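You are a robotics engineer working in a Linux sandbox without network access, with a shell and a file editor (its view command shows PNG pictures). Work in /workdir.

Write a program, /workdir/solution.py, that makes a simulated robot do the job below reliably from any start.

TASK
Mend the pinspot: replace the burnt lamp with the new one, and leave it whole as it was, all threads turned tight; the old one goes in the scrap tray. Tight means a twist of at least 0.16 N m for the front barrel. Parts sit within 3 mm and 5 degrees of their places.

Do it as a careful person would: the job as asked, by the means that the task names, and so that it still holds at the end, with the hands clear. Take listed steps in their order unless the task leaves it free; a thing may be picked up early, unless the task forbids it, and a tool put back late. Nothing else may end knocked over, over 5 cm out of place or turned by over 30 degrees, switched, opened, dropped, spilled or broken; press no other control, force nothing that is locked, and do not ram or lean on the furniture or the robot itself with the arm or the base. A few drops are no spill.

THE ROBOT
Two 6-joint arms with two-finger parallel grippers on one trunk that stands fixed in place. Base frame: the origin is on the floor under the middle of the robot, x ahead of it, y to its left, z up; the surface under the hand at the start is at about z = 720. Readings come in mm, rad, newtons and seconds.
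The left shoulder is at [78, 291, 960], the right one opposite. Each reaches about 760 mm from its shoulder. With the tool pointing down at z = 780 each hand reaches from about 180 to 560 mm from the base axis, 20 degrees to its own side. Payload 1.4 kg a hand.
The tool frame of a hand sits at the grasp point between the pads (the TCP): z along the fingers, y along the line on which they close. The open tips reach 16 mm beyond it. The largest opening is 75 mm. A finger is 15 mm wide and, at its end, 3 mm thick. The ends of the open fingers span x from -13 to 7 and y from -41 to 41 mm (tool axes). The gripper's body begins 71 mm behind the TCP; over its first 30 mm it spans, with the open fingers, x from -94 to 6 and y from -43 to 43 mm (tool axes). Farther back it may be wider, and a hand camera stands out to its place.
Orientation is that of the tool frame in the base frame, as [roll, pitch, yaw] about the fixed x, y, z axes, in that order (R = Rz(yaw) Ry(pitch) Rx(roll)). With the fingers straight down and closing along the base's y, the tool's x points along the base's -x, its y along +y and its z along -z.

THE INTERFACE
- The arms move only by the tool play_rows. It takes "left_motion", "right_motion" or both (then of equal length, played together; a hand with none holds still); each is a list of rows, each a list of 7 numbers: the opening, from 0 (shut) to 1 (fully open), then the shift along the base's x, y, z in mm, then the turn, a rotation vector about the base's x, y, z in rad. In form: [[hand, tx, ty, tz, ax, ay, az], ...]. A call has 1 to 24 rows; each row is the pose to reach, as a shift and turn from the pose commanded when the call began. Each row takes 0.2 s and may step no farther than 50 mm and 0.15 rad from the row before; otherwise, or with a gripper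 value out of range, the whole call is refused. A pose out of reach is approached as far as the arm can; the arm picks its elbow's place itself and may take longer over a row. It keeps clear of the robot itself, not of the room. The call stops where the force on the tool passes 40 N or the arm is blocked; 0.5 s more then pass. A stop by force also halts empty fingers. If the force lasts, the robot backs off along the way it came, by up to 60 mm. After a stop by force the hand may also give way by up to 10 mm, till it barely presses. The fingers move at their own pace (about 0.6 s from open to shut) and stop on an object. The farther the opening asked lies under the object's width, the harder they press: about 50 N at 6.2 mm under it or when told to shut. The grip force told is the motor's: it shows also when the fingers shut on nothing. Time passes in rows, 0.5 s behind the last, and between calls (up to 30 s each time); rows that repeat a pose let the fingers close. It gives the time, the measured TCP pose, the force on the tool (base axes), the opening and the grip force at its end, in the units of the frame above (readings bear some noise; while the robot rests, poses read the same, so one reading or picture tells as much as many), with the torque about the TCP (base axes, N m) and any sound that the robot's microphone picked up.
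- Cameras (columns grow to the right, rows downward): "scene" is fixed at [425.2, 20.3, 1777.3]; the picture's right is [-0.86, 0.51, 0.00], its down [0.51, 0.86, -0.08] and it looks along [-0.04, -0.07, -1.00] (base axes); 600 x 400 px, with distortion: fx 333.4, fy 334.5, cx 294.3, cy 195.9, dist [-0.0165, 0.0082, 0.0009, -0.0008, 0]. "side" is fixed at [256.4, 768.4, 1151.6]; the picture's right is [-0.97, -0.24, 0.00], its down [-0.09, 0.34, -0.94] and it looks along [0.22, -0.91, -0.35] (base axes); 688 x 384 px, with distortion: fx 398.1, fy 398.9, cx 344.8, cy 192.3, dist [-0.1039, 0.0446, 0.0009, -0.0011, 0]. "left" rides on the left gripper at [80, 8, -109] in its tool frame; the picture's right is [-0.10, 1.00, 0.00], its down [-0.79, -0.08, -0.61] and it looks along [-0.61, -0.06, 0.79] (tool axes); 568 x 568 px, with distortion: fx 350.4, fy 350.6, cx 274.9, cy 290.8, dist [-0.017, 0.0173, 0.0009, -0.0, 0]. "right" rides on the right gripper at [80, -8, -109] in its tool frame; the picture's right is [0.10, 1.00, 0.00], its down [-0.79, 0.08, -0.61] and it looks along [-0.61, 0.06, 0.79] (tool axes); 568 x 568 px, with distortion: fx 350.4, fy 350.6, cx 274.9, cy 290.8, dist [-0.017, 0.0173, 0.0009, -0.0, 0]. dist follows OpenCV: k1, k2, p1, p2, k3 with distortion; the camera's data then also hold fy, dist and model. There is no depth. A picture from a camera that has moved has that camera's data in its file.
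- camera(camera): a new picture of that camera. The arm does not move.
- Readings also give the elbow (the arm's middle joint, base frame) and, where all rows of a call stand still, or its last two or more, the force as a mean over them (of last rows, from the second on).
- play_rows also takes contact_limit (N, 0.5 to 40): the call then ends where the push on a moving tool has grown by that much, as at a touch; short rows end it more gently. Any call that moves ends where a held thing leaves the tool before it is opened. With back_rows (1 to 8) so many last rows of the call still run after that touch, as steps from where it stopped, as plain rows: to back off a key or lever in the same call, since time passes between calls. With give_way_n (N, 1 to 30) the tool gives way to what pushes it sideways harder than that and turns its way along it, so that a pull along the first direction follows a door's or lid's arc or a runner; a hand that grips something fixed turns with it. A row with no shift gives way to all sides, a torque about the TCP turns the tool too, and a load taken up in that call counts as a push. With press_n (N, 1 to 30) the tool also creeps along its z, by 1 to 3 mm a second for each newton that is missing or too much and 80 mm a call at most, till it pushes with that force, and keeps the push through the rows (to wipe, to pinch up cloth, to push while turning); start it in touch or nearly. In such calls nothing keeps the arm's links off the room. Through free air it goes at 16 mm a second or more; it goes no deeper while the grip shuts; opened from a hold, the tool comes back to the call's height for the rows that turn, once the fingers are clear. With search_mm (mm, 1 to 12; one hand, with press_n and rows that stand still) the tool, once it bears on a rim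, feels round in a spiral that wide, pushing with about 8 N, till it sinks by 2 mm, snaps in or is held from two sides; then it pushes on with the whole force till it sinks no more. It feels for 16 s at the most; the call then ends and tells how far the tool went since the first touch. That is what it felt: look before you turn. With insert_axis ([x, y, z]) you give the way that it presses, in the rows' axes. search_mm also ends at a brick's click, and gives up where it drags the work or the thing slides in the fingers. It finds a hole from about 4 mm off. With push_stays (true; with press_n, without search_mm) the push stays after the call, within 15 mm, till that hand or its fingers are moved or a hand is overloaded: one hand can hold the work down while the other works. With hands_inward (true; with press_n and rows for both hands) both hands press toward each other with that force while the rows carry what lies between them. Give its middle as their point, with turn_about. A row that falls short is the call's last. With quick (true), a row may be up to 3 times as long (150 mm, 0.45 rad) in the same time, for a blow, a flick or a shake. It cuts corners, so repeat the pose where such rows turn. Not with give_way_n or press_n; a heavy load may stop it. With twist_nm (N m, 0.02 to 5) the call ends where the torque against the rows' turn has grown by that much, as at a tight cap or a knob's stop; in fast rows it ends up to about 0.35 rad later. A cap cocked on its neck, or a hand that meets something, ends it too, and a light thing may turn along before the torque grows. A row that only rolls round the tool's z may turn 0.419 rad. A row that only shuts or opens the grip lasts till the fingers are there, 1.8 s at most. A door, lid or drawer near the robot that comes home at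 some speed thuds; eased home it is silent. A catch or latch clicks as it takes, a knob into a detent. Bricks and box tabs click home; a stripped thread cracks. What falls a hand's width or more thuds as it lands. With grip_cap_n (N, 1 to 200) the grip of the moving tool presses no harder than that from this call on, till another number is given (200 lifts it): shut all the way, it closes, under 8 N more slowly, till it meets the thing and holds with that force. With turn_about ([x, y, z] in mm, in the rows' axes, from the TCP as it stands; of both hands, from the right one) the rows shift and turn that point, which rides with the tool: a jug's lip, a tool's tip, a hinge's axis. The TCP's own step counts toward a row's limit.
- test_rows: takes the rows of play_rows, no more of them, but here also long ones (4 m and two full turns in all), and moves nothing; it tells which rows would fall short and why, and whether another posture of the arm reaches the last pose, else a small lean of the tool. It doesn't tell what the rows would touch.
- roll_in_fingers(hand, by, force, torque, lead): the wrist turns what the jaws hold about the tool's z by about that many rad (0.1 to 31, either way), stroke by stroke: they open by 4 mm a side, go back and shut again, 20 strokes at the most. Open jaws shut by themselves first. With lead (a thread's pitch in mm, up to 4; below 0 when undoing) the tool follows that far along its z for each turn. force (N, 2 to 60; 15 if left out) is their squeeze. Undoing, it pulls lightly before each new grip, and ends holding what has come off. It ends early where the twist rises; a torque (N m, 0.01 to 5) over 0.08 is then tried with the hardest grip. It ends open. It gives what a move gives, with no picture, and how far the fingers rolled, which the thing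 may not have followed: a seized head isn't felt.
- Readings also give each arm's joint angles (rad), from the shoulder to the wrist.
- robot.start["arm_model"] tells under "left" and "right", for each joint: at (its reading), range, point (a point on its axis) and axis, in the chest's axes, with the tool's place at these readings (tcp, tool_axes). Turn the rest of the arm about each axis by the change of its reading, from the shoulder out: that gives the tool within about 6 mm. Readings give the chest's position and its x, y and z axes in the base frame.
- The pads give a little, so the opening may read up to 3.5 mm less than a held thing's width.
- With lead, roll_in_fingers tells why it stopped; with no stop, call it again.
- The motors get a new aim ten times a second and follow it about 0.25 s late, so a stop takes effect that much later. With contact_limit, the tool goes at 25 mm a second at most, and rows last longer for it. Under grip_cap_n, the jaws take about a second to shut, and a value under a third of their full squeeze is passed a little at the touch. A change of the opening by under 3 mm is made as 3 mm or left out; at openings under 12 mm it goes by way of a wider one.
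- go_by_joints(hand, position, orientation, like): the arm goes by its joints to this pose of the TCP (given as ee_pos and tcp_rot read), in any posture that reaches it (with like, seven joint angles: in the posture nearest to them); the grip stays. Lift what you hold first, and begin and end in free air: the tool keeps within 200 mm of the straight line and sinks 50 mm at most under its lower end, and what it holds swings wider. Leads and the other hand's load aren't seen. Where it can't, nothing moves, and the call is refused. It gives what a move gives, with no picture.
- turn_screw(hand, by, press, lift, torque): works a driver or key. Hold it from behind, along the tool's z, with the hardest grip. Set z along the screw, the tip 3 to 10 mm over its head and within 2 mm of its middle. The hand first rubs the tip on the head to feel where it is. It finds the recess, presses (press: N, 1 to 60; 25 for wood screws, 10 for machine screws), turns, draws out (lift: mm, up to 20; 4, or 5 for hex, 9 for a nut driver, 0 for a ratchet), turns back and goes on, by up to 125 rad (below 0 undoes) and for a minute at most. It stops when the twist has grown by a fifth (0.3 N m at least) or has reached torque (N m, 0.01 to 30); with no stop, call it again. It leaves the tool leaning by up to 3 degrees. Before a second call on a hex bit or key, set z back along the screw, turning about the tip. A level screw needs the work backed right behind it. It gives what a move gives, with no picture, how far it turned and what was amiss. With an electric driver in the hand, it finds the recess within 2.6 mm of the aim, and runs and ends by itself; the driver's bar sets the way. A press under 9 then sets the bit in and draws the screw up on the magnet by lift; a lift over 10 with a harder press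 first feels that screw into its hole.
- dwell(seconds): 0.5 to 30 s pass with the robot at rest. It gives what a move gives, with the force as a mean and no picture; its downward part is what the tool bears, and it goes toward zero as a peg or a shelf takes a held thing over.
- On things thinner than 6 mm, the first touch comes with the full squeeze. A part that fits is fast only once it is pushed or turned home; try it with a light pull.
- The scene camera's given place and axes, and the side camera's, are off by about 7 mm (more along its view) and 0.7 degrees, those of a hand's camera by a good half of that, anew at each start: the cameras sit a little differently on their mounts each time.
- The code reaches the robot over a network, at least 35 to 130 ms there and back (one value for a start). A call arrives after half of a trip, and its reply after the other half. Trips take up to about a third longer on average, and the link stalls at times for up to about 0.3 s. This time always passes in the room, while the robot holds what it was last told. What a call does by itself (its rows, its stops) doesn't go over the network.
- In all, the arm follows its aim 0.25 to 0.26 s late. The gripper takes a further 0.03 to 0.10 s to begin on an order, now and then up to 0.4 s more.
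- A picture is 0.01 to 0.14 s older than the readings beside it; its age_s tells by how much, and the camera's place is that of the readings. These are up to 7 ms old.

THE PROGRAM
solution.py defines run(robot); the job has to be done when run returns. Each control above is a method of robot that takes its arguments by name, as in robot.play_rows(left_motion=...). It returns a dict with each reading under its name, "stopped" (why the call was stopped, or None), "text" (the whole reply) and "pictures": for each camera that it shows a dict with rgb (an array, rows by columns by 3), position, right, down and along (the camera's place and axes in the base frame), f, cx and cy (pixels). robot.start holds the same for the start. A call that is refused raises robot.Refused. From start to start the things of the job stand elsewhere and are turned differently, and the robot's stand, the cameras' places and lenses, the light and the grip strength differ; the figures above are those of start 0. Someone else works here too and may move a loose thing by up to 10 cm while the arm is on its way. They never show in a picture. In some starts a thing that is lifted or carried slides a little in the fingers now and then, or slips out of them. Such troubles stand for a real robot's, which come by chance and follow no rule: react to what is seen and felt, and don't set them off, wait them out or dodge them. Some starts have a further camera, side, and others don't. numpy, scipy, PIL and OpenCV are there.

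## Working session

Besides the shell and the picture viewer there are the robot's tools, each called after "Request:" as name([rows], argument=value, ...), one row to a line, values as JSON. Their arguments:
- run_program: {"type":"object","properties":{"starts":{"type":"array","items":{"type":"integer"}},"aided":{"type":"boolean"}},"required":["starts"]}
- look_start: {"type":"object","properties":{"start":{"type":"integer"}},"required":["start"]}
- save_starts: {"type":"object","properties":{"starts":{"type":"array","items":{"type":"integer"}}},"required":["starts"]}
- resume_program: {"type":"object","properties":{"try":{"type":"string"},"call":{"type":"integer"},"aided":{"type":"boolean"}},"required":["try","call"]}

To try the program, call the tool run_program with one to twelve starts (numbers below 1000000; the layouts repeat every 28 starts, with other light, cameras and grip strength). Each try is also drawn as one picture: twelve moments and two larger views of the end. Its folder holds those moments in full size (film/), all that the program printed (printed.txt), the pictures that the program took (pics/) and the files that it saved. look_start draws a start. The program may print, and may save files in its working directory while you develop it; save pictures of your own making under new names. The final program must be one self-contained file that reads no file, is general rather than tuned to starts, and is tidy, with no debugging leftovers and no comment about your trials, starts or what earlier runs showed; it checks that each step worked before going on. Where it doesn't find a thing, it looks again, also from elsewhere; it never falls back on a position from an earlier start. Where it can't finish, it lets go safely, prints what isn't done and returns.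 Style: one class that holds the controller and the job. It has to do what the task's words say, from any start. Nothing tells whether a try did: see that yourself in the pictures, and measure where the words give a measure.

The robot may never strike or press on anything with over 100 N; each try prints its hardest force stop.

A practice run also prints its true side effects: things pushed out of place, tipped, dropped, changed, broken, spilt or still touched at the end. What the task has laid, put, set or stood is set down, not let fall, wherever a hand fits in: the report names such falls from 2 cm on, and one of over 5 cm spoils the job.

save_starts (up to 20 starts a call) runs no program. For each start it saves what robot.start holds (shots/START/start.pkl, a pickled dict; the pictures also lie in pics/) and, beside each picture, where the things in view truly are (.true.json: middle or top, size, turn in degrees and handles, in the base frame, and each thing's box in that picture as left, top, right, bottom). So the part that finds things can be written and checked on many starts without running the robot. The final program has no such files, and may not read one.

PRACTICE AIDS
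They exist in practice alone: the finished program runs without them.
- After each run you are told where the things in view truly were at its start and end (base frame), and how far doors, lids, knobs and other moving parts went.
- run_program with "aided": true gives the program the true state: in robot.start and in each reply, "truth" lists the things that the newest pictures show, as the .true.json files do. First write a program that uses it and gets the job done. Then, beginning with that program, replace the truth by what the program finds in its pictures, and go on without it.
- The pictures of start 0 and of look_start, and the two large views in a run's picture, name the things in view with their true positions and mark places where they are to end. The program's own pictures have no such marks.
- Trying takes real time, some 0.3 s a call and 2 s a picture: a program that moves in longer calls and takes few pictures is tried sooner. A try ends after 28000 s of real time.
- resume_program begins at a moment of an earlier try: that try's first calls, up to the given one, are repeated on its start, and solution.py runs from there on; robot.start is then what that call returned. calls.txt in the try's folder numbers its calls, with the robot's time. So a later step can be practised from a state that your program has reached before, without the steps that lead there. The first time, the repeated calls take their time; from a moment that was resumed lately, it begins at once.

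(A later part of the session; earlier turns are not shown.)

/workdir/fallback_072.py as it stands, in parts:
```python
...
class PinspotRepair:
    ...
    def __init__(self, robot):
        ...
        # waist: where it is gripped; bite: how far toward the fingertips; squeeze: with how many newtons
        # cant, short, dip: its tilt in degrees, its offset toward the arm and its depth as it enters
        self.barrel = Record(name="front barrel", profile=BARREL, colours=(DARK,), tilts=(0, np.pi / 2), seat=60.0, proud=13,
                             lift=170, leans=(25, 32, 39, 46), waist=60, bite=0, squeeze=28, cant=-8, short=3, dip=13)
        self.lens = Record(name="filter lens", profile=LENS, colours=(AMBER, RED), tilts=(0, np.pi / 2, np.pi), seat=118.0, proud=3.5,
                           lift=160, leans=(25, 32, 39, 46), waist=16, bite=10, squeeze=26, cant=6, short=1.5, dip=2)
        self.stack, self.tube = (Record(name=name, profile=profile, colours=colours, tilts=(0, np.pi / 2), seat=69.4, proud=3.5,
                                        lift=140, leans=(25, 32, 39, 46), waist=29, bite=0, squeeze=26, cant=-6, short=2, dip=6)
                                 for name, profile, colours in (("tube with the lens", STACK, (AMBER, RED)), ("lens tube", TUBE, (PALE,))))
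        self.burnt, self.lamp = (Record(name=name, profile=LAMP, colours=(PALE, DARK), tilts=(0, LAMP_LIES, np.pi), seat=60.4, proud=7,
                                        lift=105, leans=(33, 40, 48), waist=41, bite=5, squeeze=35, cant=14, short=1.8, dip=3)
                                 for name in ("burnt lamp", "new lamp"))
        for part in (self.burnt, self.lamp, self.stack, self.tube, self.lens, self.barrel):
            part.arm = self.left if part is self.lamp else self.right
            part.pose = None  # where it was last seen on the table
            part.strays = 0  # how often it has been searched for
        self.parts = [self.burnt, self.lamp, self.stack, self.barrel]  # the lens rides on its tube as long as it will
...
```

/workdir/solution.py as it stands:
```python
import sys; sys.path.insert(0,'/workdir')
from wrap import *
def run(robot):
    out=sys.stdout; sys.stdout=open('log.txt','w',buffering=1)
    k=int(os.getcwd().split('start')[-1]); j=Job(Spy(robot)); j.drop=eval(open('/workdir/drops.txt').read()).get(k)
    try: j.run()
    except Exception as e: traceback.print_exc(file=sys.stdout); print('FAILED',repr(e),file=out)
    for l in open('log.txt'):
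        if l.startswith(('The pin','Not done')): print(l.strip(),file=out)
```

Request:
run_program(starts=[141,142,143,144,145,146,147,148,149,150], aided=true)

```text
start 141: the program ran to its end; ended at 1047 s after 488 calls; force stops 0; side effects: ps filter on the floor; picture: runs/080_start141/film.png
truly, at the start (base frame, mm): amber filter lens middle [455.0, -20.0, 848.0], turned -90.0 degrees; new lamp middle [438.0, 264.0, 733.0], turned 97.0 degrees; front barrel middle [455.0, -20.0, 826.0], turned -90.0 degrees; scrap tray top [390.0, -321.0, 724.0], turned -61.0 degrees; lamp block middle [398.0, 225.0, 729.0], turned -118.0 degrees; scrap tray middle [390.0, -321.0, 736.0], turned -61.0 degrees; pinspot body middle [455.0, -20.0, 758.0], turned -90.0 degrees; pinspot leaflet middle [679.0, -52.0, 853.0], turned -94.0 degrees
truly, at the end (base frame, mm): lens tube middle [413.0, -171.0, 742.0], turned 124.0 degrees; new lamp middle [438.0, 264.0, 733.0], turned 97.0 degrees; front barrel middle [476.0, -178.0, 766.0], turned -90.0 degrees; burnt lamp middle [455.0, -20.0, 804.0], turned -90.0 degrees; scrap tray top [390.0, -321.0, 724.0], turned -61.0 degrees; scrap tray middle [390.0, -321.0, 736.0], turned -61.0 degrees; lamp block middle [398.0, 225.0, 729.0], turned -118.0 degrees
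Not done: taking the burnt lamp out, scrapping it, plugging the new lamp in, putting tube and lens back, screwing the front barrel on tight.

start 142: the program ran to its end; ended at 944 s after 470 calls; force stops 0; side effects: none; picture: runs/080_start142/film.png
truly, at the start (base frame, mm): amber filter lens middle [455.0, -20.0, 848.0], turned -90.0 degrees; new lamp middle [523.0, 154.0, 734.0], turned 116.0 degrees; front barrel middle [455.0, -20.0, 826.0], turned -90.0 degrees; scrap tray top [459.0, -298.0, 724.0], turned -62.0 degrees; lamp block middle [383.0, 156.0, 729.0], turned -62.0 degrees; pinspot body middle [455.0, -20.0, 758.0], turned -90.0 degrees; scrap tray middle [459.0, -298.0, 736.0], turned -62.0 degrees
truly, at the end (base frame, mm): lens tube middle [455.0, -20.0, 817.0], turned -98.0 degrees; amber filter lens middle [455.0, -20.0, 848.0], turned -97.0 degrees; new lamp middle [455.0, -20.0, 804.0], turned 135.0 degrees; front barrel middle [455.0, -20.0, 826.0], turned -84.0 degrees; burnt lamp middle [459.0, -299.0, 738.0], turned -172.0 degrees; scrap tray top [459.0, -298.0, 724.0], turned -62.0 degrees; scrap tray middle [459.0, -298.0, 736.0], turned -62.0 degrees; lamp block middle [383.0, 156.0, 729.0], turned -62.0 degrees
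The pinspot is mended.

start 143: the program ran to its end; ended at 1317 s after 610 calls; force stops 0; side effects: ps filter on the floor; picture: runs/080_start143/film.png
truly, at the start (base frame, mm): amber filter lens middle [455.0, -20.0, 848.0], turned -90.0 degrees; new lamp middle [574.0, 183.0, 733.0], turned -162.0 degrees; front barrel middle [455.0, -20.0, 826.0], turned -90.0 degrees; scrap tray top [347.0, -197.0, 724.0], turned -93.0 degrees; scrap tray middle [347.0, -197.0, 736.0], turned -93.0 degrees; pinspot body middle [455.0, -20.0, 758.0], turned -90.0 degrees; lamp block middle [490.0, 154.0, 729.0], turned -90.0 degrees
truly, at the end (base frame, mm): lens tube middle [422.0, -352.0, 743.0], turned -25.0 degrees; amber filter lens middle [1501.0, -1901.0, 22.0], turned -76.0 degrees; new lamp middle [455.0, -20.0, 804.0], turned 130.0 degrees; front barrel middle [494.0, -180.0, 766.0], turned -91.0 degrees; burnt lamp middle [350.0, -209.0, 738.0], turned -32.0 degrees; scrap tray top [347.0, -197.0, 724.0], turned -93.0 degrees; scrap tray middle [347.0, -197.0, 736.0], turned -93.0 degrees; lamp block middle [490.0, 154.0, 729.0], turned -90.0 degrees
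Not done: putting tube and lens back, screwing the front barrel on tight.

start 144: the program ran to its end; ended at 1015 s after 502 calls; force stops 0; side effects: none; picture: runs/080_start144/film.png
truly, at the start (base frame, mm): amber filter lens middle [355.0, 30.0, 848.0], turned -90.0 degrees; new lamp middle [411.0, 350.0, 734.0], turned 86.0 degrees; front barrel middle [355.0, 30.0, 826.0], turned -90.0 degrees; scrap tray top [283.0, -200.0, 724.0], turned -95.0 degrees; lamp block middle [280.0, 180.0, 729.0], turned -79.0 degrees; scrap tray middle [283.0, -200.0, 736.0], turned -95.0 degrees; pinspot body middle [355.0, 30.0, 758.0], turned -90.0 degrees; pinspot leaflet middle [577.0, 121.0, 853.0], turned -90.0 degrees
truly, at the end (base frame, mm): amber filter lens middle [356.0, 30.0, 848.0], turned -145.0 degrees; new lamp middle [355.0, 30.0, 804.0], turned 165.0 degrees; front barrel middle [355.0, 30.0, 826.0], turned -68.0 degrees; burnt lamp middle [282.0, -213.0, 738.0], turned -41.0 degrees; scrap tray top [283.0, -200.0, 724.0], turned -95.0 degrees; scrap tray middle [283.0, -200.0, 736.0], turned -95.0 degrees; lamp block middle [280.0, 180.0, 729.0], turned -79.0 degrees; pinspot body middle [355.0, 30.0, 758.0], turned -90.0 degrees
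The pinspot is mended.

start 145: the program ran to its end; ended at 1188 s after 577 calls; force stops 0; side effects: none; picture: runs/080_start145/film.png
truly, at the start (base frame, mm): amber filter lens middle [505.0, 30.0, 848.0], turned -90.0 degrees; new lamp middle [447.0, 225.0, 733.0], turned 120.0 degrees; front barrel middle [505.0, 30.0, 826.0], turned -90.0 degrees; scrap tray top [445.0, -190.0, 724.0], turned -113.0 degrees; scrap tray middle [445.0, -190.0, 736.0], turned -113.0 degrees; pinspot body middle [505.0, 30.0, 758.0], turned -90.0 degrees; lamp block middle [516.0, 350.0, 729.0], turned -121.0 degrees
truly, at the end (base frame, mm): lens tube middle [506.0, 30.0, 817.0], turned 144.0 degrees; amber filter lens middle [505.0, 31.0, 848.0], turned 140.0 degrees; new lamp middle [505.0, 30.0, 804.0], turned 152.0 degrees; front barrel middle [505.0, 30.0, 826.0], turned -93.0 degrees; burnt lamp middle [441.0, -213.0, 738.0], turned -36.0 degrees; scrap tray top [442.0, -193.0, 724.0], turned -114.0 degrees; lamp block middle [516.0, 350.0, 729.0], turned -121.0 degrees; scrap tray middle [442.0, -193.0, 736.0], turned -114.0 degrees
The pinspot is mended.

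start 146: the program ran to its end; ended at 772 s after 377 calls; force stops 0; side effects: none; picture: runs/080_start146/film.png
truly, at the start (base frame, mm): amber filter lens middle [505.0, -70.0, 848.0], turned -90.0 degrees; new lamp middle [396.0, 46.0, 734.0], turned -113.0 degrees; front barrel middle [505.0, -70.0, 826.0], turned -90.0 degrees; scrap tray top [452.0, -355.0, 724.0], turned -91.0 degrees; pinspot body middle [505.0, -70.0, 758.0], turned -90.0 degrees; lamp block middle [477.0, 256.0, 729.0], turned -90.0 degrees; scrap tray middle [452.0, -355.0, 736.0], turned -91.0 degrees
truly, at the end (base frame, mm): lens tube middle [577.0, -262.0, 742.0], turned -113.0 degrees; amber filter lens middle [576.0, -307.0, 730.0], turned 83.0 degrees; new lamp middle [505.0, -70.0, 804.0], turned 111.0 degrees; front barrel middle [381.0, -196.0, 766.0], turned -56.0 degrees; burnt lamp middle [452.0, -353.0, 738.0], turned -174.0 degrees; scrap tray top [452.0, -355.0, 724.0], turned -91.0 degrees; scrap tray middle [452.0, -355.0, 736.0], turned -91.0 degrees; lamp block middle [477.0, 256.0, 729.0], turned -90.0 degrees
Not done: putting tube and lens back, screwing the front barrel on tight.

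start 147: the program ran to its end; ended at 2373 s after 1105 calls; force stops 0; side effects: none; picture: runs/080_start147/film.png
truly, at the start (base frame, mm): amber filter lens middle [505.0, 30.0, 848.0], turned -90.0 degrees; new lamp middle [495.0, 205.0, 734.0], turned -145.0 degrees; front barrel middle [505.0, 30.0, 826.0], turned -90.0 degrees; scrap tray top [400.0, -177.0, 724.0], turned -86.0 degrees; pinspot body middle [505.0, 30.0, 758.0], turned -90.0 degrees; scrap tray middle [400.0, -177.0, 736.0], turned -86.0 degrees; lamp block middle [517.0, 294.0, 729.0], turned -99.0 degrees
truly, at the end (base frame, mm): lens tube middle [504.0, 30.0, 817.0], turned -97.0 degrees; amber filter lens middle [505.0, 31.0, 848.0], turned -95.0 degrees; new lamp middle [505.0, 30.0, 804.0], turned 130.0 degrees; front barrel middle [375.0, -29.0, 747.0], turned 39.0 degrees; burnt lamp middle [393.0, -184.0, 738.0], turned -37.0 degrees; scrap tray top [395.0, -174.0, 724.0], turned -85.0 degrees; scrap tray middle [395.0, -174.0, 736.0], turned -85.0 degrees; lamp block middle [517.0, 294.0, 729.0], turned -99.0 degrees
Not done: screwing the front barrel on tight.

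start 148: the program ran to its end; ended at 1780 s after 767 calls; force stops 0; side effects: none; picture: runs/080_start148/film.png
truly, at the start (base frame, mm): amber filter lens middle [455.0, 30.0, 848.0], turned -90.0 degrees; new lamp middle [618.0, 90.0, 734.0], turned -52.0 degrees; front barrel middle [455.0, 30.0, 826.0], turned -90.0 degrees; scrap tray top [460.0, -256.0, 724.0], turned -82.0 degrees; pinspot body middle [455.0, 30.0, 758.0], turned -90.0 degrees; scrap tray middle [460.0, -256.0, 736.0], turned -82.0 degrees; lamp block middle [595.0, 304.0, 729.0], turned -106.0 degrees
truly, at the end (base frame, mm): lens tube middle [454.0, 30.0, 817.0], turned -62.0 degrees; amber filter lens middle [454.0, 30.0, 848.0], turned -62.0 degrees; new lamp middle [455.0, 30.0, 804.0], turned 120.0 degrees; front barrel middle [384.0, -55.0, 772.0], turned -130.0 degrees; burnt lamp middle [460.0, -253.0, 738.0], turned 166.0 degrees; scrap tray top [460.0, -256.0, 724.0], turned -82.0 degrees; scrap tray middle [460.0, -256.0, 736.0], turned -82.0 degrees; lamp block middle [595.0, 304.0, 729.0], turned -106.0 degrees
Not done: screwing the front barrel on tight.

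start 149: the program ran to its end; ended at 1433 s after 632 calls; force stops 0; side effects: ps filter on the floor; picture: runs/080_start149/film.png
truly, at the start (base frame, mm): amber filter lens middle [355.0, 30.0, 848.0], turned -90.0 degrees; new lamp middle [497.0, 179.0, 734.0], turned -151.0 degrees; front barrel middle [355.0, 30.0, 826.0], turned -90.0 degrees; scrap tray top [326.0, -274.0, 724.0], turned -113.0 degrees; pinspot body middle [355.0, 30.0, 758.0], turned -90.0 degrees; scrap tray middle [326.0, -274.0, 736.0], turned -113.0 degrees; pinspot leaflet middle [579.0, -105.0, 853.0], turned -82.0 degrees; lamp block middle [378.0, 349.0, 729.0], turned -110.0 degrees
truly, at the end (base frame, mm): lens tube middle [449.0, -152.0, 742.0], turned -42.0 degrees; new lamp middle [355.0, 30.0, 804.0], turned -19.0 degrees; front barrel middle [405.0, -127.0, 766.0], turned -88.0 degrees; burnt lamp middle [318.0, -280.0, 738.0], turned -119.0 degrees; scrap tray top [327.0, -275.0, 724.0], turned -113.0 degrees; scrap tray middle [327.0, -275.0, 736.0], turned -113.0 degrees; lamp block middle [378.0, 349.0, 729.0], turned -110.0 degrees; pinspot body middle [355.0, 30.0, 758.0], turned -90.0 degrees
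Not done: putting tube and lens back, screwing the front barrel on tight.

start 150: the program ran to its end; ended at 1030 s after 485 calls; force stops 0; side effects: ps filter on the floor; picture: runs/080_start150/film.png
truly, at the start (base frame, mm): amber filter lens middle [405.0, 30.0, 848.0], turned -90.0 degrees; new lamp middle [535.0, 275.0, 734.0], turned -20.0 degrees; front barrel middle [405.0, 30.0, 826.0], turned -90.0 degrees; scrap tray top [477.0, -284.0, 724.0], turned -80.0 degrees; pinspot body middle [405.0, 30.0, 758.0], turned -90.0 degrees; lamp block middle [436.0, 294.0, 729.0], turned -117.0 degrees; scrap tray middle [477.0, -284.0, 736.0], turned -80.0 degrees; pinspot leaflet middle [676.0, -25.0, 853.0], turned -86.0 degrees
truly, at the end (base frame, mm): lens tube middle [365.0, -100.0, 743.0], turned 153.0 degrees; amber filter lens middle [-376.0, -386.0, 10.0], turned 180.0 degrees; new lamp middle [535.0, 275.0, 734.0], turned -20.0 degrees; front barrel middle [428.0, -127.0, 766.0], turned -95.0 degrees; burnt lamp middle [405.0, 30.0, 804.0], turned -90.0 degrees; scrap tray top [477.0, -284.0, 724.0], turned -80.0 degrees; lamp block middle [436.0, 294.0, 729.0], turned -117.0 degrees; scrap tray middle [477.0, -284.0, 736.0], turned -80.0 degrees
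Not done: taking the burnt lamp out, scrapping it, plugging the new lamp in, putting tube and lens back, screwing the front barrel on tight.
```

```bash
cd /workdir; cp fallback_072.py solution.py; for s in 146 147 148; do echo "=== $s"; sed -n '/PRACTICE/,$p' runs/080_start$s/log.txt | grep -E "Setback|TRUTH|PRACTICE|Error|state" | sed -E 's/scrapped.*//; s/new lamp/L/g; s/tube with the lens/S/g; s/burnt lamp/B/g; s/ t[0-9]+ c[0-9]+//' | uniq -c -f1 | cut -c5-130 | head -26; done
```

```text
=== 146
  1 [175] PRACTICE DROP at [ 520.3 -109.2  922.1]
  1 Setback: the S slipped out of the fingers.
  3 [208] state ['B'] held [None, None] 
  1 [248] state [] held [None, 'B'] 
  1 [262] state [] held [None, None] 
  1 [269] state [] held ['L', None] 
  1 [278] state [] held [None, None] 
  1 [289] state [] held ['L', None] 
  2 [313] state ['L'] held [None, None] 
 15 Setback: the right arm has no clear way to [ 557. -241.  787.].
=== 147
  1 [176] PRACTICE DROP at [458.9   5.1 940.4]
  1 Setback: the front barrel slipped out of the fingers.
  1 [187] state ['B', 'S'] held [None, None] 
  1 [197] state ['B'] held [None, 'S'] 
  1 [205] state ['B'] held [None, None] 
  1 [232] state [] held [None, 'B'] 
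  1 [246] state [] held [None, None] 
  1 [254] state [] held ['L', None] 
  2 [278] state ['L'] held [None, None] 
  1 [302] state ['L'] held [None, 'S'] 
  1 [323] state ['L', 'S'] held [None, None] 
  1 [329] state ['L', 'S'] held [None, 'front barrel'] 
  1       337 TRUTH front barrel [379.0, -23.0, 748.0] -> [368.0, -32.0, 748.0] tilt 90
  1 [338] state ['L', 'S'] held [None, None] 
  1 [347] state ['L', 'S'] held [None, 'front barrel'] 
  1 [356] state ['L', 'S'] held [None, None] 
  1 [369] state ['L', 'S'] held [None, 'front barrel'] 
  1 [377] state ['L', 'S'] held [None, None] 
  1 [388] state ['L', 'S'] held [None, 'front barrel'] 
  1 [397] state ['L', 'S'] held [None, None] 
  1 [404] state ['L', 'S'] held [None, 'front barrel'] 
  1 [412] state ['L', 'S'] held [None, None] 
  1 [422] state ['L', 'S'] held [None, 'front barrel'] 
  1 [431] state ['L', 'S'] held [None, None] 
  1 [442] state ['L', 'S'] held [None, 'front barrel'] 
  1 [450] state ['L', 'S'] held [None, None] 
=== 148
  1 [344] PRACTICE DROP at [406.3 -18.6 978.2]
  1 Setback: the front barrel slipped out of the fingers.
  1 Setback: the front barrel is nowhere in sight.
  1 Setback: the left hand does not get to [177. 320. 855.].
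  1 Setback: the front barrel is nowhere in sight.
  1 Setback: the right hand does not get to [ 176. -366.  856.].
  1 Setback: the front barrel is nowhere in sight.
  1 Setback: the left hand does not get to [186. 373. 856.].
  1 Setback: the left hand does not get to [184. 310. 856.].
  1 Setback: the left hand does not get to [175. 198. 855.].
  2 Setback: the front barrel is nowhere in sight.
  1 Setback: the left hand does not get to [200. 309. 948.].
  1 Setback: the left hand does not get to [177. 358. 908.].
  1 [731] state ['L', 'S'] held [None, None] 
  1 Setback: the left hand does not get to [224. 320. 807.].
  1 Setback: the front barrel is not where it was.
  1 Setback: the left hand does not get to [181. 181. 857.].
```

```bash
cd /workdir; ls; wc -l src/*.py; cmp solution.py fallback_072.py && echo same; ls runs | tail -5
```

```text
__pycache__
build.sh
cal0.pkl
cal3.pkl
calib.pkl
chk.sh
core.py
dev.py
drops.txt
drv.py
drv2.py
dv.py
e1.py
e2.py
e3.py
e4.py
e5.py
e6.py
ed.py
fallback_043.py
fallback_056.py
fallback_061.py
fallback_072.py
final.py
fing.pkl
fit.py
kin.py
mont.py
mount.pkl
pics
prof.py
res.sh
runs
sfm.py
shots
solution.py
src
src_ctx10
src_ctx3
src_ctx4
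src_ctx5
src_ctx6
src_ctx7
src_ctx8
src_ctx9
start0
summ.py
t1.py
t10.py
t11.py
t12.py
t13.py
t14.py
t15.py
t16.py
t17.py
t18.py
t19.py
t2.py
t20.py
t21.py
t22.py
t22b.py
t23.py
t24.py
t25.py
t26.py
t27.py
t28.py
t29.py
t3.py
t30.py
t31.py
t32.py
t33.py
t34.py
t35.py
t36.py
t37.py
t38.py
t4.py
t40.py
t41.py
t42.py
t43.py
t44.py
t45.py
t46.py
t47.py
t48.py
t49.py
t5.py
t50.py
t51.py
t52.py
t53.py
t54.py
t55.py
t56.py
t57.py
t58.py
t59.py
t6.py
t60.py
t61.py
t62.py
t63.py
t64.py
t65.py
t66.py
t67.py
t68.py
t69.py
t7.py
t70.py
t71.py
t72.py
t73.py
t74.py
t75.py
t76.py
t77.py
t78.py
t79.py
t8.py
t80.py
t81.py
t82.py
t83.py
t84.py
t9.py
tq.py
v
v0.pkl
vis.py
wrap.py
  130 src/1_geometry.py
  195 src/2_vision.py
  271 src/3_models.py
  376 src/5_robot.py
  771 src/6_job.py
 1743 total
same
080_start146
080_start147
080_start148
080_start149
080_start150
```

```bash
cd /workdir; cat src/5_robot.py
```

```text
class PinspotRepair:
    """The controller for both arms, and the job."""

    def __init__(self, robot):
        self.robot = robot
        self.left, self.right = (self.make_arm(name, side) for name, side in (("left", 1), ("right", -1)))
        # tilts: the ways it may rest on the table; seat: the height of its foot on the pinspot
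        # proud: how far above that it may stop when lowered; lift: how high its foot has to be held
        # waist: where it is gripped; bite: how far toward the fingertips; squeeze: with how many newtons
        # cant, short, dip: its tilt in degrees, its offset toward the arm and its depth as it enters
        self.barrel = Record(name="front barrel", profile=BARREL, colours=(DARK,), tilts=(0, np.pi / 2), seat=60.0, proud=13,
                             lift=170, leans=(25, 32, 39, 46), waist=60, bite=0, squeeze=28, cant=-8, short=3, dip=13)
        self.lens = Record(name="filter lens", profile=LENS, colours=(AMBER, RED), tilts=(0, np.pi / 2, np.pi), seat=118.0, proud=3.5,
                           lift=160, leans=(25, 32, 39, 46), waist=16, bite=10, squeeze=26, cant=6, short=1.5, dip=2)
        self.stack, self.tube = (Record(name=name, profile=profile, colours=colours, tilts=(0, np.pi / 2), seat=69.4, proud=3.5,
                                        lift=140, leans=(25, 32, 39, 46), waist=29, bite=0, squeeze=26, cant=-6, short=2, dip=6)
                                 for name, profile, colours in (("tube with the lens", STACK, (AMBER, RED)), ("lens tube", TUBE, (PALE,))))
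        self.burnt, self.lamp = (Record(name=name, profile=LAMP, colours=(PALE, DARK), tilts=(0, LAMP_LIES, np.pi), seat=60.4, proud=7,
                                        lift=105, leans=(33, 40, 48), waist=41, bite=5, squeeze=35, cant=14, short=1.8, dip=3)
                                 for name in ("burnt lamp", "new lamp"))
        for part in (self.burnt, self.lamp, self.stack, self.tube, self.lens, self.barrel):
            part.arm = self.left if part is self.lamp else self.right
            part.pose = None  # where it was last seen on the table
            part.strays = 0  # how often it has been searched for
        self.parts = [self.burnt, self.lamp, self.stack, self.barrel]  # the lens rides on its tube as long as it will
        self.fitted = [self.burnt, self.stack, self.barrel]
        self.pinspot = self.tray = self.block = None
        self.working = self.left
        self.bare = np.zeros(CELLS.shape[:2], bool)  # where the table's top has been seen
        self.laid = self.plugged = self.tight = self.snapped = False
        self.wound = THREAD  # how far the barrel is turned onto its thread, by the count of the strokes
        self.read(robot.start)
        for arm in (self.left, self.right):
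            arm.goal = arm.q

    def make_arm(self, name, side):
        start = self.robot.start
        model, chest = start["arm_model"][name], np.array(start["chest position"])
        points = np.array(model["point"])[JOINTS] + chest
        camera, p = make_view(start["pictures"][name]), np.array(start[name + "_ee_pos"])
        R = Rotation.from_euler("xyz", start[name + "_tcp_rot"]).as_matrix()
        mount = (camera.place - p) @ R, R.T @ camera.axes
        return Record(name=name, side=side, base=points[0], points=points, axes=unit(np.array(model["axis"])[JOINTS]),
                      rest=np.array(model["at"])[JOINTS], limits=np.array(model["range"])[JOINTS],
                      tcp=np.array(model["tcp"]) + chest, frame=Rotation.from_matrix(np.array(model["tool_axes"]).T).as_matrix(),
                      offsets=np.zeros(6), shift=np.zeros(3), drawn=mount, mount=mount, wood=camera.wood,
                      jaws=1.0, held=None, grasp=None, lead=np.zeros(3), shunned=[], calibrated=False, retired=False, regrip=False)

    # ------------------------------------------------------------ moving
    # arm.goal is the posture in which the arm would rest, in free air, under its present command.

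    def read(self, reply):
        self.reply = reply
        self.snapped |= "snap" in reply["text"].partition("heard:")[2]
        for arm in (self.left, self.right):
            R = Rotation.from_euler("xyz", reply[arm.name + "_tcp_rot"]).as_matrix()
            rough = np.array(reply[arm.name + "_joint angles"])[JOINTS]
            fine = inverse(arm, np.array(reply[arm.name + "_ee_pos"]), R, rough)
            arm.q = rough if fine is None else fine
            arm.p, arm.R = true_pose(arm, arm.q)
            arm.opening, arm.force, arm.torque = (np.array(reply[f"{arm.name}_{key}"]) for key in ("opening", "force", "ft_torque"))

    def play(self, arm, postures, hold=2, **options):
        p0, R0, _ = forward(arm, arm.goal)
        poses = [forward(arm, q) for q in postures]
        rows = [[arm.jaws, *(p - p0), *turn_of(R @ R0.T)] for p, R, _ in poses + poses[-1:] * hold]
        self.read(self.robot.play_rows(**{arm.name + "_motion": np.array(rows).tolist()}, **options))
        arm.goal, arm.retired = postures[-1], False
        if self.reply["stopped"]:
            self.left.goal, self.right.goal = self.left.q, self.right.q
            if "twist_nm" not in options:
                raise RuntimeError(f"the {arm.name} arm was {self.reply['stopped']}")

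    def line(self, arm, p, R, q):
        """Postures along the straight way from posture q to this pose, or None."""
        p0, R0 = true_pose(arm, q)
        turn, way = turn_of(R @ R0.T), [q]
        for share in np.linspace(0, 1, 2 + int(max(norm(p - p0) / 15, norm(turn) / .08)))[1:]:
            way.append(nearest(arm, p0 + share * (p - p0), rotation(share * turn) @ R0, way[-1]))
            if abs(way[-1] - way[-2]).max() > .5 or norm(turn_of(true_pose(arm, way[-1])[1] @ R0.T @ rotation(-share * turn))) > .45:
                return None
        return way

    def follow(self, arm, way, pace=30, hold=2, **options):
        """Go along these postures at up to so many mm a row, gently at both ends of each call."""
        way, poses = np.array(way), [forward(arm, q) for q in way]
        rows = [max(norm(b[0] - a[0]) / pace, norm(turn_of(b[1] @ a[1].T)) / min(.13, pace / 100), abs(dq).max() / .14)
                for a, b, dq in zip(poses, poses[1:], np.diff(way, axis=0))]
        marks = np.r_[0, np.cumsum(rows)] + 1e-9 * np.arange(len(way))
        calls = int(marks[-1] / 17) + 1
        share = marks[-1] / calls
        for call in range(calls):
            at = (call + eased(int(np.ceil(share + min(4, 1.5 * share))))) * share
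            self.play(arm, list(np.array([np.interp(at, marks, angles) for angles in way.T]).T), hold * (call == calls - 1), **options)
            if self.reply["stopped"]:
                return

    def move(self, arm, p, R=None, pace=30, hold=2):
        way = self.line(arm, p, true_pose(arm, arm.goal)[1] if R is None else R, arm.goal)
        if way is None:
            raise RuntimeError(f"the {arm.name} arm does not reach {np.round(p)}")
        self.follow(arm, way, pace, hold)

    def settle(self, arm, p, R, within=.7, tries=5):
        """In free air, take out what friction and sag leave of a move."""
        for _ in range(tries):
            miss, tilt = p - arm.p, norm(turn_of(R @ arm.R.T))
            if norm(miss[:2]) < within and abs(miss[2]) < 1 + 1.5 * within and tilt < (.4 + within) * DEG:
                break
            arm.goal = arm.q
            self.move(arm, p, R, 8)

    def push(self, arm, force):
        """Lead the command so that the soft joints push upward with this force. A push partly to the side
        needs a shorter lead. Returns False if the lead would still be too long."""
        J = forward(arm, arm.q)[2][:3]
        give = J.T / STIFFNESS[:, None]
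        straight = np.linalg.solve(J @ give, UP)
        for lead, share in product((80, 90), np.linspace(0, 1, 21)):
            wanted = force * (UP + share * (straight / straight[2] - UP))
            if norm(true_pose(arm, arm.q + give @ wanted)[0] - arm.p) < lead and norm(wanted) < 33:
                self.follow(arm, [arm.goal, arm.q + give @ wanted], 8, 3)
                return True
        return False

    def rock(self, arm):
        """Rock the hand round by a few degrees about its grasp point, so that a part that has caught on an edge comes free."""
        p, R = true_pose(arm, arm.goal)
        cone = [nearest(arm, p, rotation(level(angle) * (2 + angle / 6) * DEG) @ R, arm.goal) for angle in np.arange(17) * np.pi / 4]
        self.follow(arm, [arm.goal, *cone, arm.goal], 5)

    def zigzag(self, arm, way):
        """Slide the hand along a level way, swaying from side to side, so that a part that rests on a rim finds the opening."""
        (p, R), across = true_pose(arm, arm.goal), cross(UP, unit(way))
        corners = [p + way * step / 6 + across * 2.5 * (-1) ** step * (step < 6) for step in range(1, 7)]
        self.follow(arm, [arm.goal] + [nearest(arm, corner, R, arm.goal) for corner in corners], 3)

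    def relax(self, arm):
        """In touch with something, take the command back to where the hand is."""
        self.follow(arm, [arm.goal, arm.q], 10, 1)

    def set_jaws(self, arm, opening, squeeze=200):
        arm.jaws = opening / 75
        self.play(arm, [arm.goal], 0, grip_cap_n=squeeze)

    def things(self, *but):
        """Convex hulls of the things whose places are known, lowest first. A lost part may be back on its seat."""
        hulls = [round_hull(part.profile, part.pose.p, part.pose.R) for part in self.parts if part.pose and part not in but]
        for thing, size in ((self.pinspot, (60, 75, 13)), (self.block, (30, 30, 18))):
            if thing:
                hulls.append(thing.p + lattice(thing.R, size, size))
        if self.pinspot:
            hulls.append(self.pinspot.p + KNOBS @ self.pinspot.R.T)
            hulls += [round_hull(profile, self.pinspot.p, self.pinspot.R) for profile in (HOUSING, SOCKET)]
            hulls += [round_hull(part.profile, *self.seat_of(part)) for part in self.fitted + self.lost() if part not in but]
        return sorted(hulls, key=lambda hull: hull[:, 2].max())

    def heights(self, *but):
        """How high the things on each cell of the table reach."""
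        unknown = ~self.bare & (CELLS[..., 0] > (self.pinspot.p[0] + 90 if self.pinspot else 700))
        unknown = cv2.dilate(cv2.erode(np.uint8(unknown), disc(33)), disc(45))
        # What hides the far side of the table is taken to rise like a board that leans back.
        high = np.float32(np.minimum(np.cumsum(np.maximum.accumulate(unknown), 0) * 2 * CELL, 275))
        high[CELLS[..., 0] < 152] = 115  # the robot's own stand
        tray = [self.tray.p + lattice(self.tray.R, size, size) for size in ((78, 58, 32), (68, 48, 4))] if self.tray else []
        for hull in tray + self.things(*but):  # the tray's walls, then the floor between them
            corners = cv2.convexHull(np.round(cell_of(hull)).astype(np.int32))
            cv2.fillConvexPoly(high, corners, hull[:, 2].max() - TABLE)
        return high

    def room(self, arm, poses, high, opening=None, margin=15, loaded=True):
        """The least height of the hand, and of what it holds, over whatever lies within the margin."""
        points = hand_points(arm.opening if opening is None else opening)
        if arm.held and loaded:
            points = np.vstack([points, round_hull(arm.held.profile, arm.grasp.p, arm.grasp.R)])
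        points = np.vstack([p + points @ R.T for p, R in poses])
        below = 0 if high is None else pick(cv2.dilate(high, disc(margin)), cell_of(points))
        return (points[:, 2] - TABLE - below).min()

    def route(self, arm, p, R, high):
        """A clear way to the pose: straight, or else up, across and down. Where it can, it keeps so high that it
        clears a part that has been moved, even if the load slides down in the fingers."""
        here, turned = true_pose(arm, arm.goal)
        end, lower = posture(arm, p, R), None
        if end is None:
            return None
        for height in (0, 830, 880, 920, 950, 975, 1000):
            if 0 < height < min(here[2], p[2]):
                continue
            over = [np.r_[place[:2], max(place[2], height)] for place in (here, p)]
            up, down = self.line(arm, over[0], turned, arm.goal), self.line(arm, over[1], R, end)
            if up is None or down is None:
                continue
            for across in (self.line(arm, over[1], R, up[-1]), list(np.linspace(up[-1], down[-1], 30))):
                if across and abs(across[-1] - down[-1]).max() < .05:
                    poses = [true_pose(arm, q) for q in across]
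                    ends = [true_pose(arm, q) for q in down]
                    if self.room(arm, poses, high) > 15 and self.room(arm, ends, high, margin=3) > 0:
                        if norm(p - here) < 60 or self.room(arm, poses, np.maximum(high, 85)) > (35 if arm.held else 15):
                            return up + across + down[::-1]
                        lower = lower or up + across + down[::-1]
        return lower

    def check_arrival(self, arm, p, R, within):
        """A pose that the hand does not get to is not tried again."""
        if norm(arm.p - p) > within:
            arm.shunned.append((p, R))
            raise RuntimeError(f"the {arm.name} hand does not get to {np.round(p)}")

    def travel(self, arm, p, R, hold=3):
        arm.goal = arm.q
        way = self.route(arm, p, R, self.heights())
        if way is None:
            raise RuntimeError(f"the {arm.name} arm has no clear way to {np.round(p)}")
        self.follow(arm, way, 24 if arm.held else 34, hold)
        if hold:
            self.say('  missed by', round(norm(arm.p - p))) if norm(arm.p - p) > 15 else 0
            self.check_arrival(arm, p, R, 35)

    def retire(self, arm):
        if not arm.retired:
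            self.travel(arm, np.array([235, 400 * arm.side, 950]), leaning(.4 * arm.side, 10 * DEG), 0)
            arm.retired = True

    def other(self, arm):
        return self.left if arm is self.right else self.right

    def use(self, arm):
        self.retire(self.other(arm))
        self.working = arm
        return arm

    def radial(self, arm, place):
        return heading(place - arm.base)

    def seat_of(self, part):
        return self.pinspot.p + self.pinspot.R[:, 2] * part.seat, self.pinspot.R

    # ------------------------------------------------------------ looking

    def aim_view(self, arm, view):
        """Give the view the camera's true place, as far as it is known, and mask the hand in it."""
        view.tool = p, R = true_pose(arm, view.q)
        view.place, view.axes = p + R @ arm.mount[0], R @ arm.mount[1]
        view.blind = shadow(view, [p + hull @ R.T for hull in fingers(view.opening) + [PALM]], 4)
        return view

    def look(self, arm):
        view = make_view(self.robot.camera(camera=arm.name)["pictures"][arm.name], arm.wood)
        arm.wood += (view.wood - arm.wood) / 4
        R = view.axes @ arm.drawn[1].T
        q = inverse(arm, view.place - R @ arm.drawn[0], R, arm.q)
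        view.q, view.opening = arm.q if q is None else q, arm.opening
        return self.aim_view(arm, view)

    def look_at(self, arm, place, distance, azimuth, slopes=(20, 35, 5, 50)):
        """Look at a place from about this far, with the first lean of the tool that can get there."""
        high = self.heights()
        arm.goal, arm.jaws = arm.q, arm.jaws if arm.held else 1.0
        for slope in slopes:
            for turn in (0, .4, -.4):
                R = leaning(azimuth + turn, slope * DEG)
                p = place - R @ (arm.mount[0] + unit(np.array([-.2 if arm.held else -.42, 0, .91])) * distance)
                if p[0] > 175 and self.route(arm, p, R, high):
                    self.travel(arm, p, R)
                    return self.past_load(arm, self.look(arm))
        return None

    def survey(self, arm, turn=0):
        """Views of the arm's half of the table, one after the other."""
        for x, y in ((430, 130), (380, 330), (560, 300), (580, 80), (420, -60), (400, 500), (260, 200)):
            place = np.array([x, y * arm.side, TABLE])
            view = self.look_at(arm, place, 390, self.radial(arm, place) / 2 + turn, (10, 25, 40, -10))
            if view:
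                yield view

    def chart(self, view):
        self.bare |= cv2.morphologyEx(np.uint8(from_above(view) == WOOD), cv2.MORPH_OPEN, np.ones((6, 6))) > 0

    # ------------------------------------------------------------ calibrating

    def calibrate_camera(self, arm):
        """Find where the camera truly sits, from the fingers' edges at three openings."""
        place, axes = arm.drawn
        sightings = []
        for opening, turn in ((75, 0), (0, .2), (38, -.2), (75, .4)):
            arm.jaws = opening / 75
            self.travel(arm, np.array([300, 300 * arm.side, 930]), leaning(turn, 5 * DEG))
            view = self.look(arm)
            view.place, view.axes, view.blind = place, axes, np.zeros_like(view.blind)
            sightings.append((view, finger_edges(arm.opening, place)))
        starts = [best_shift(view, model, place, np.eye(3), lattice(axes, (9, 9, 9), (1.5, 1.5, 3)))[0] for view, model in sightings]
        fit = max((fit_pose(sightings, place + shift, np.eye(3), trust(3, .25), (6, 4, 3, 2, 2), (place, np.eye(3)))
                   for shift in starts), key=lambda fit: fit.score)
        if fit.score < .5:
            raise RuntimeError(f"the {arm.name} camera does not show its fingers")
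        arm.mount = (place + (place - fit.p) @ fit.R, fit.R.T @ axes)

    def fit_pinspot(self, view, guess, doubt, calibrated=True, least=.55):
        """The pinspot's pose in this view, within some mm of the guess, or None."""
        model = pinspot_edges(self.fitted)
        p, R = np.r_[guess.p[:2], TABLE], rotation(UP * heading(guess.R[:, 0]))
        frame = np.eye(3) if calibrated else view.axes
        p = p + best_shift(view, model, p, R, lattice(frame, (doubt, doubt, 0), (1.5, 1.5, 1)))[0]
        if calibrated:
            fit = fit_pose([(view, model)], p, R, trust([doubt, doubt, 1.5], [.5, .5, 4]), (8, 5, 3, 2, 2))
        else:
            fit = fit_pose([(view, model)], p, R, trust(doubt, 4), (10, 10, 7, 7, 5, 3, 2, 2))
        return fit if fit.score > least and fit.count > 35 else None

    def search_pinspot(self, view):
        fits = [self.fit_pinspot(view, Record(p=guess.p, R=guess.R @ rotation(UP * turn)), 15, False)
                for guess in find_rectangles(from_above(view, TABLE + 12), DARK, (60, 75), 2) for turn in (0, np.pi)]
        return max((fit for fit in fits if fit and fit.count > 80), key=lambda fit: fit.count, default=None)

    def solve_joints(self, arm, sightings, anchor=None):
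        """The joints' offsets and the base's shift that make all the sightings of the pinspot agree."""
        spread = np.r_[np.array([2, .5, .5, 2.5, 2.5, 3]) * DEG, 40, 40, 15]
        start = anchor or sightings[-1][1]

        def misfit(x):
            arm.offsets, arm.shift = np.split(x[:9] * spread, [6])
            self.pinspot = Record(p=np.r_[start.p[:2] + x[9:11], TABLE], R=rotation(UP * (heading(start.R[:, 0]) + x[11] * DEG)))
            gaps = [x[:9], x[9:] * (10 if anchor else 0.003)]
            for view, fit in sightings:
                p, R = true_pose(arm, view.q)
                turn = R @ arm.mount[1] @ view.axes.T
                seen = p + R @ arm.mount[0] + turn @ (fit.p - view.place)
                gaps.append(fit.weights @ np.r_[seen - self.pinspot.p, turn_of(turn @ fit.R @ self.pinspot.R.T)])
            return np.concatenate(gaps)

        for view, fit in sightings:
            lever = np.block([[np.eye(3), cross(np.eye(3), fit.p - view.place).T], [np.zeros((3, 3)), np.eye(3)]])
            noise = np.linalg.inv(fit.information + trust(50, 20)) + lever @ np.linalg.inv(trust(.5, .12)) @ lever.T
            fit.weights = np.linalg.cholesky(np.linalg.inv(noise)).T
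        best = least_squares(misfit, np.r_[np.r_[arm.offsets, arm.shift] / spread, 0, 0, 0], loss="soft_l1", max_nfev=15)
        gaps = misfit(best.x)[12:].reshape(-1, 6)
        self.read(self.reply)
        return np.sqrt(np.mean(gaps ** 2, 1))

    def find_pinspot(self, arm):
        for view in self.survey(arm):
            fit = self.search_pinspot(view)
            if fit:
                return Record(p=sight(view, project(view, fit.p), TABLE), R=rotation(UP * heading(fit.R[:, 0])))
        raise RuntimeError("the pinspot is nowhere in sight")

    def calibrate_joints(self, arm):
        """Look at the pinspot from all round, and fit the arm's errors to what is seen."""
        anchor, sightings = self.pinspot, []
        self.pinspot = anchor or self.find_pinspot(arm)
        stations = ((0, 20, 110, 190), (45, 12, 100, 180), (50, 32, 85, 135), (0, 48, 90, 125), (-50, 32, 85, 135),
                    (-45, 12, 100, 180), (0, 28, 15, 200), (25, 35, 110, 160), (-25, 35, 110, 160))
        for turn, lean, back, height in stations * 2:
            azimuth = self.radial(arm, self.pinspot.p) + turn * DEG
            p, R = self.pinspot.p - level(azimuth) * back + UP * height, leaning(azimuth, lean * DEG)
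            if not self.route(arm, p, R, self.heights()):
                continue
            self.travel(arm, p, R)
            view = self.look(arm)
            fit = self.fit_pinspot(view, self.pinspot, 24, False) or self.search_pinspot(view)
            if fit:
                sightings.append((view, fit))
                while self.solve_joints(arm, sightings).max() > 5 and len(sightings) > 1:
                    sightings.pop(0)  # the pinspot was moved, or mistaken
            if len(sightings) == 7:
                break
        if len(sightings) < 5:
            self.pinspot = None
            raise RuntimeError(f"the {arm.name} arm's sightings of the pinspot do not agree")
        if anchor and norm(anchor.p - self.pinspot.p) < 40:
            self.solve_joints(arm, sightings, anchor)
        for view, _ in sightings:
            self.chart(self.aim_view(arm, view))
```

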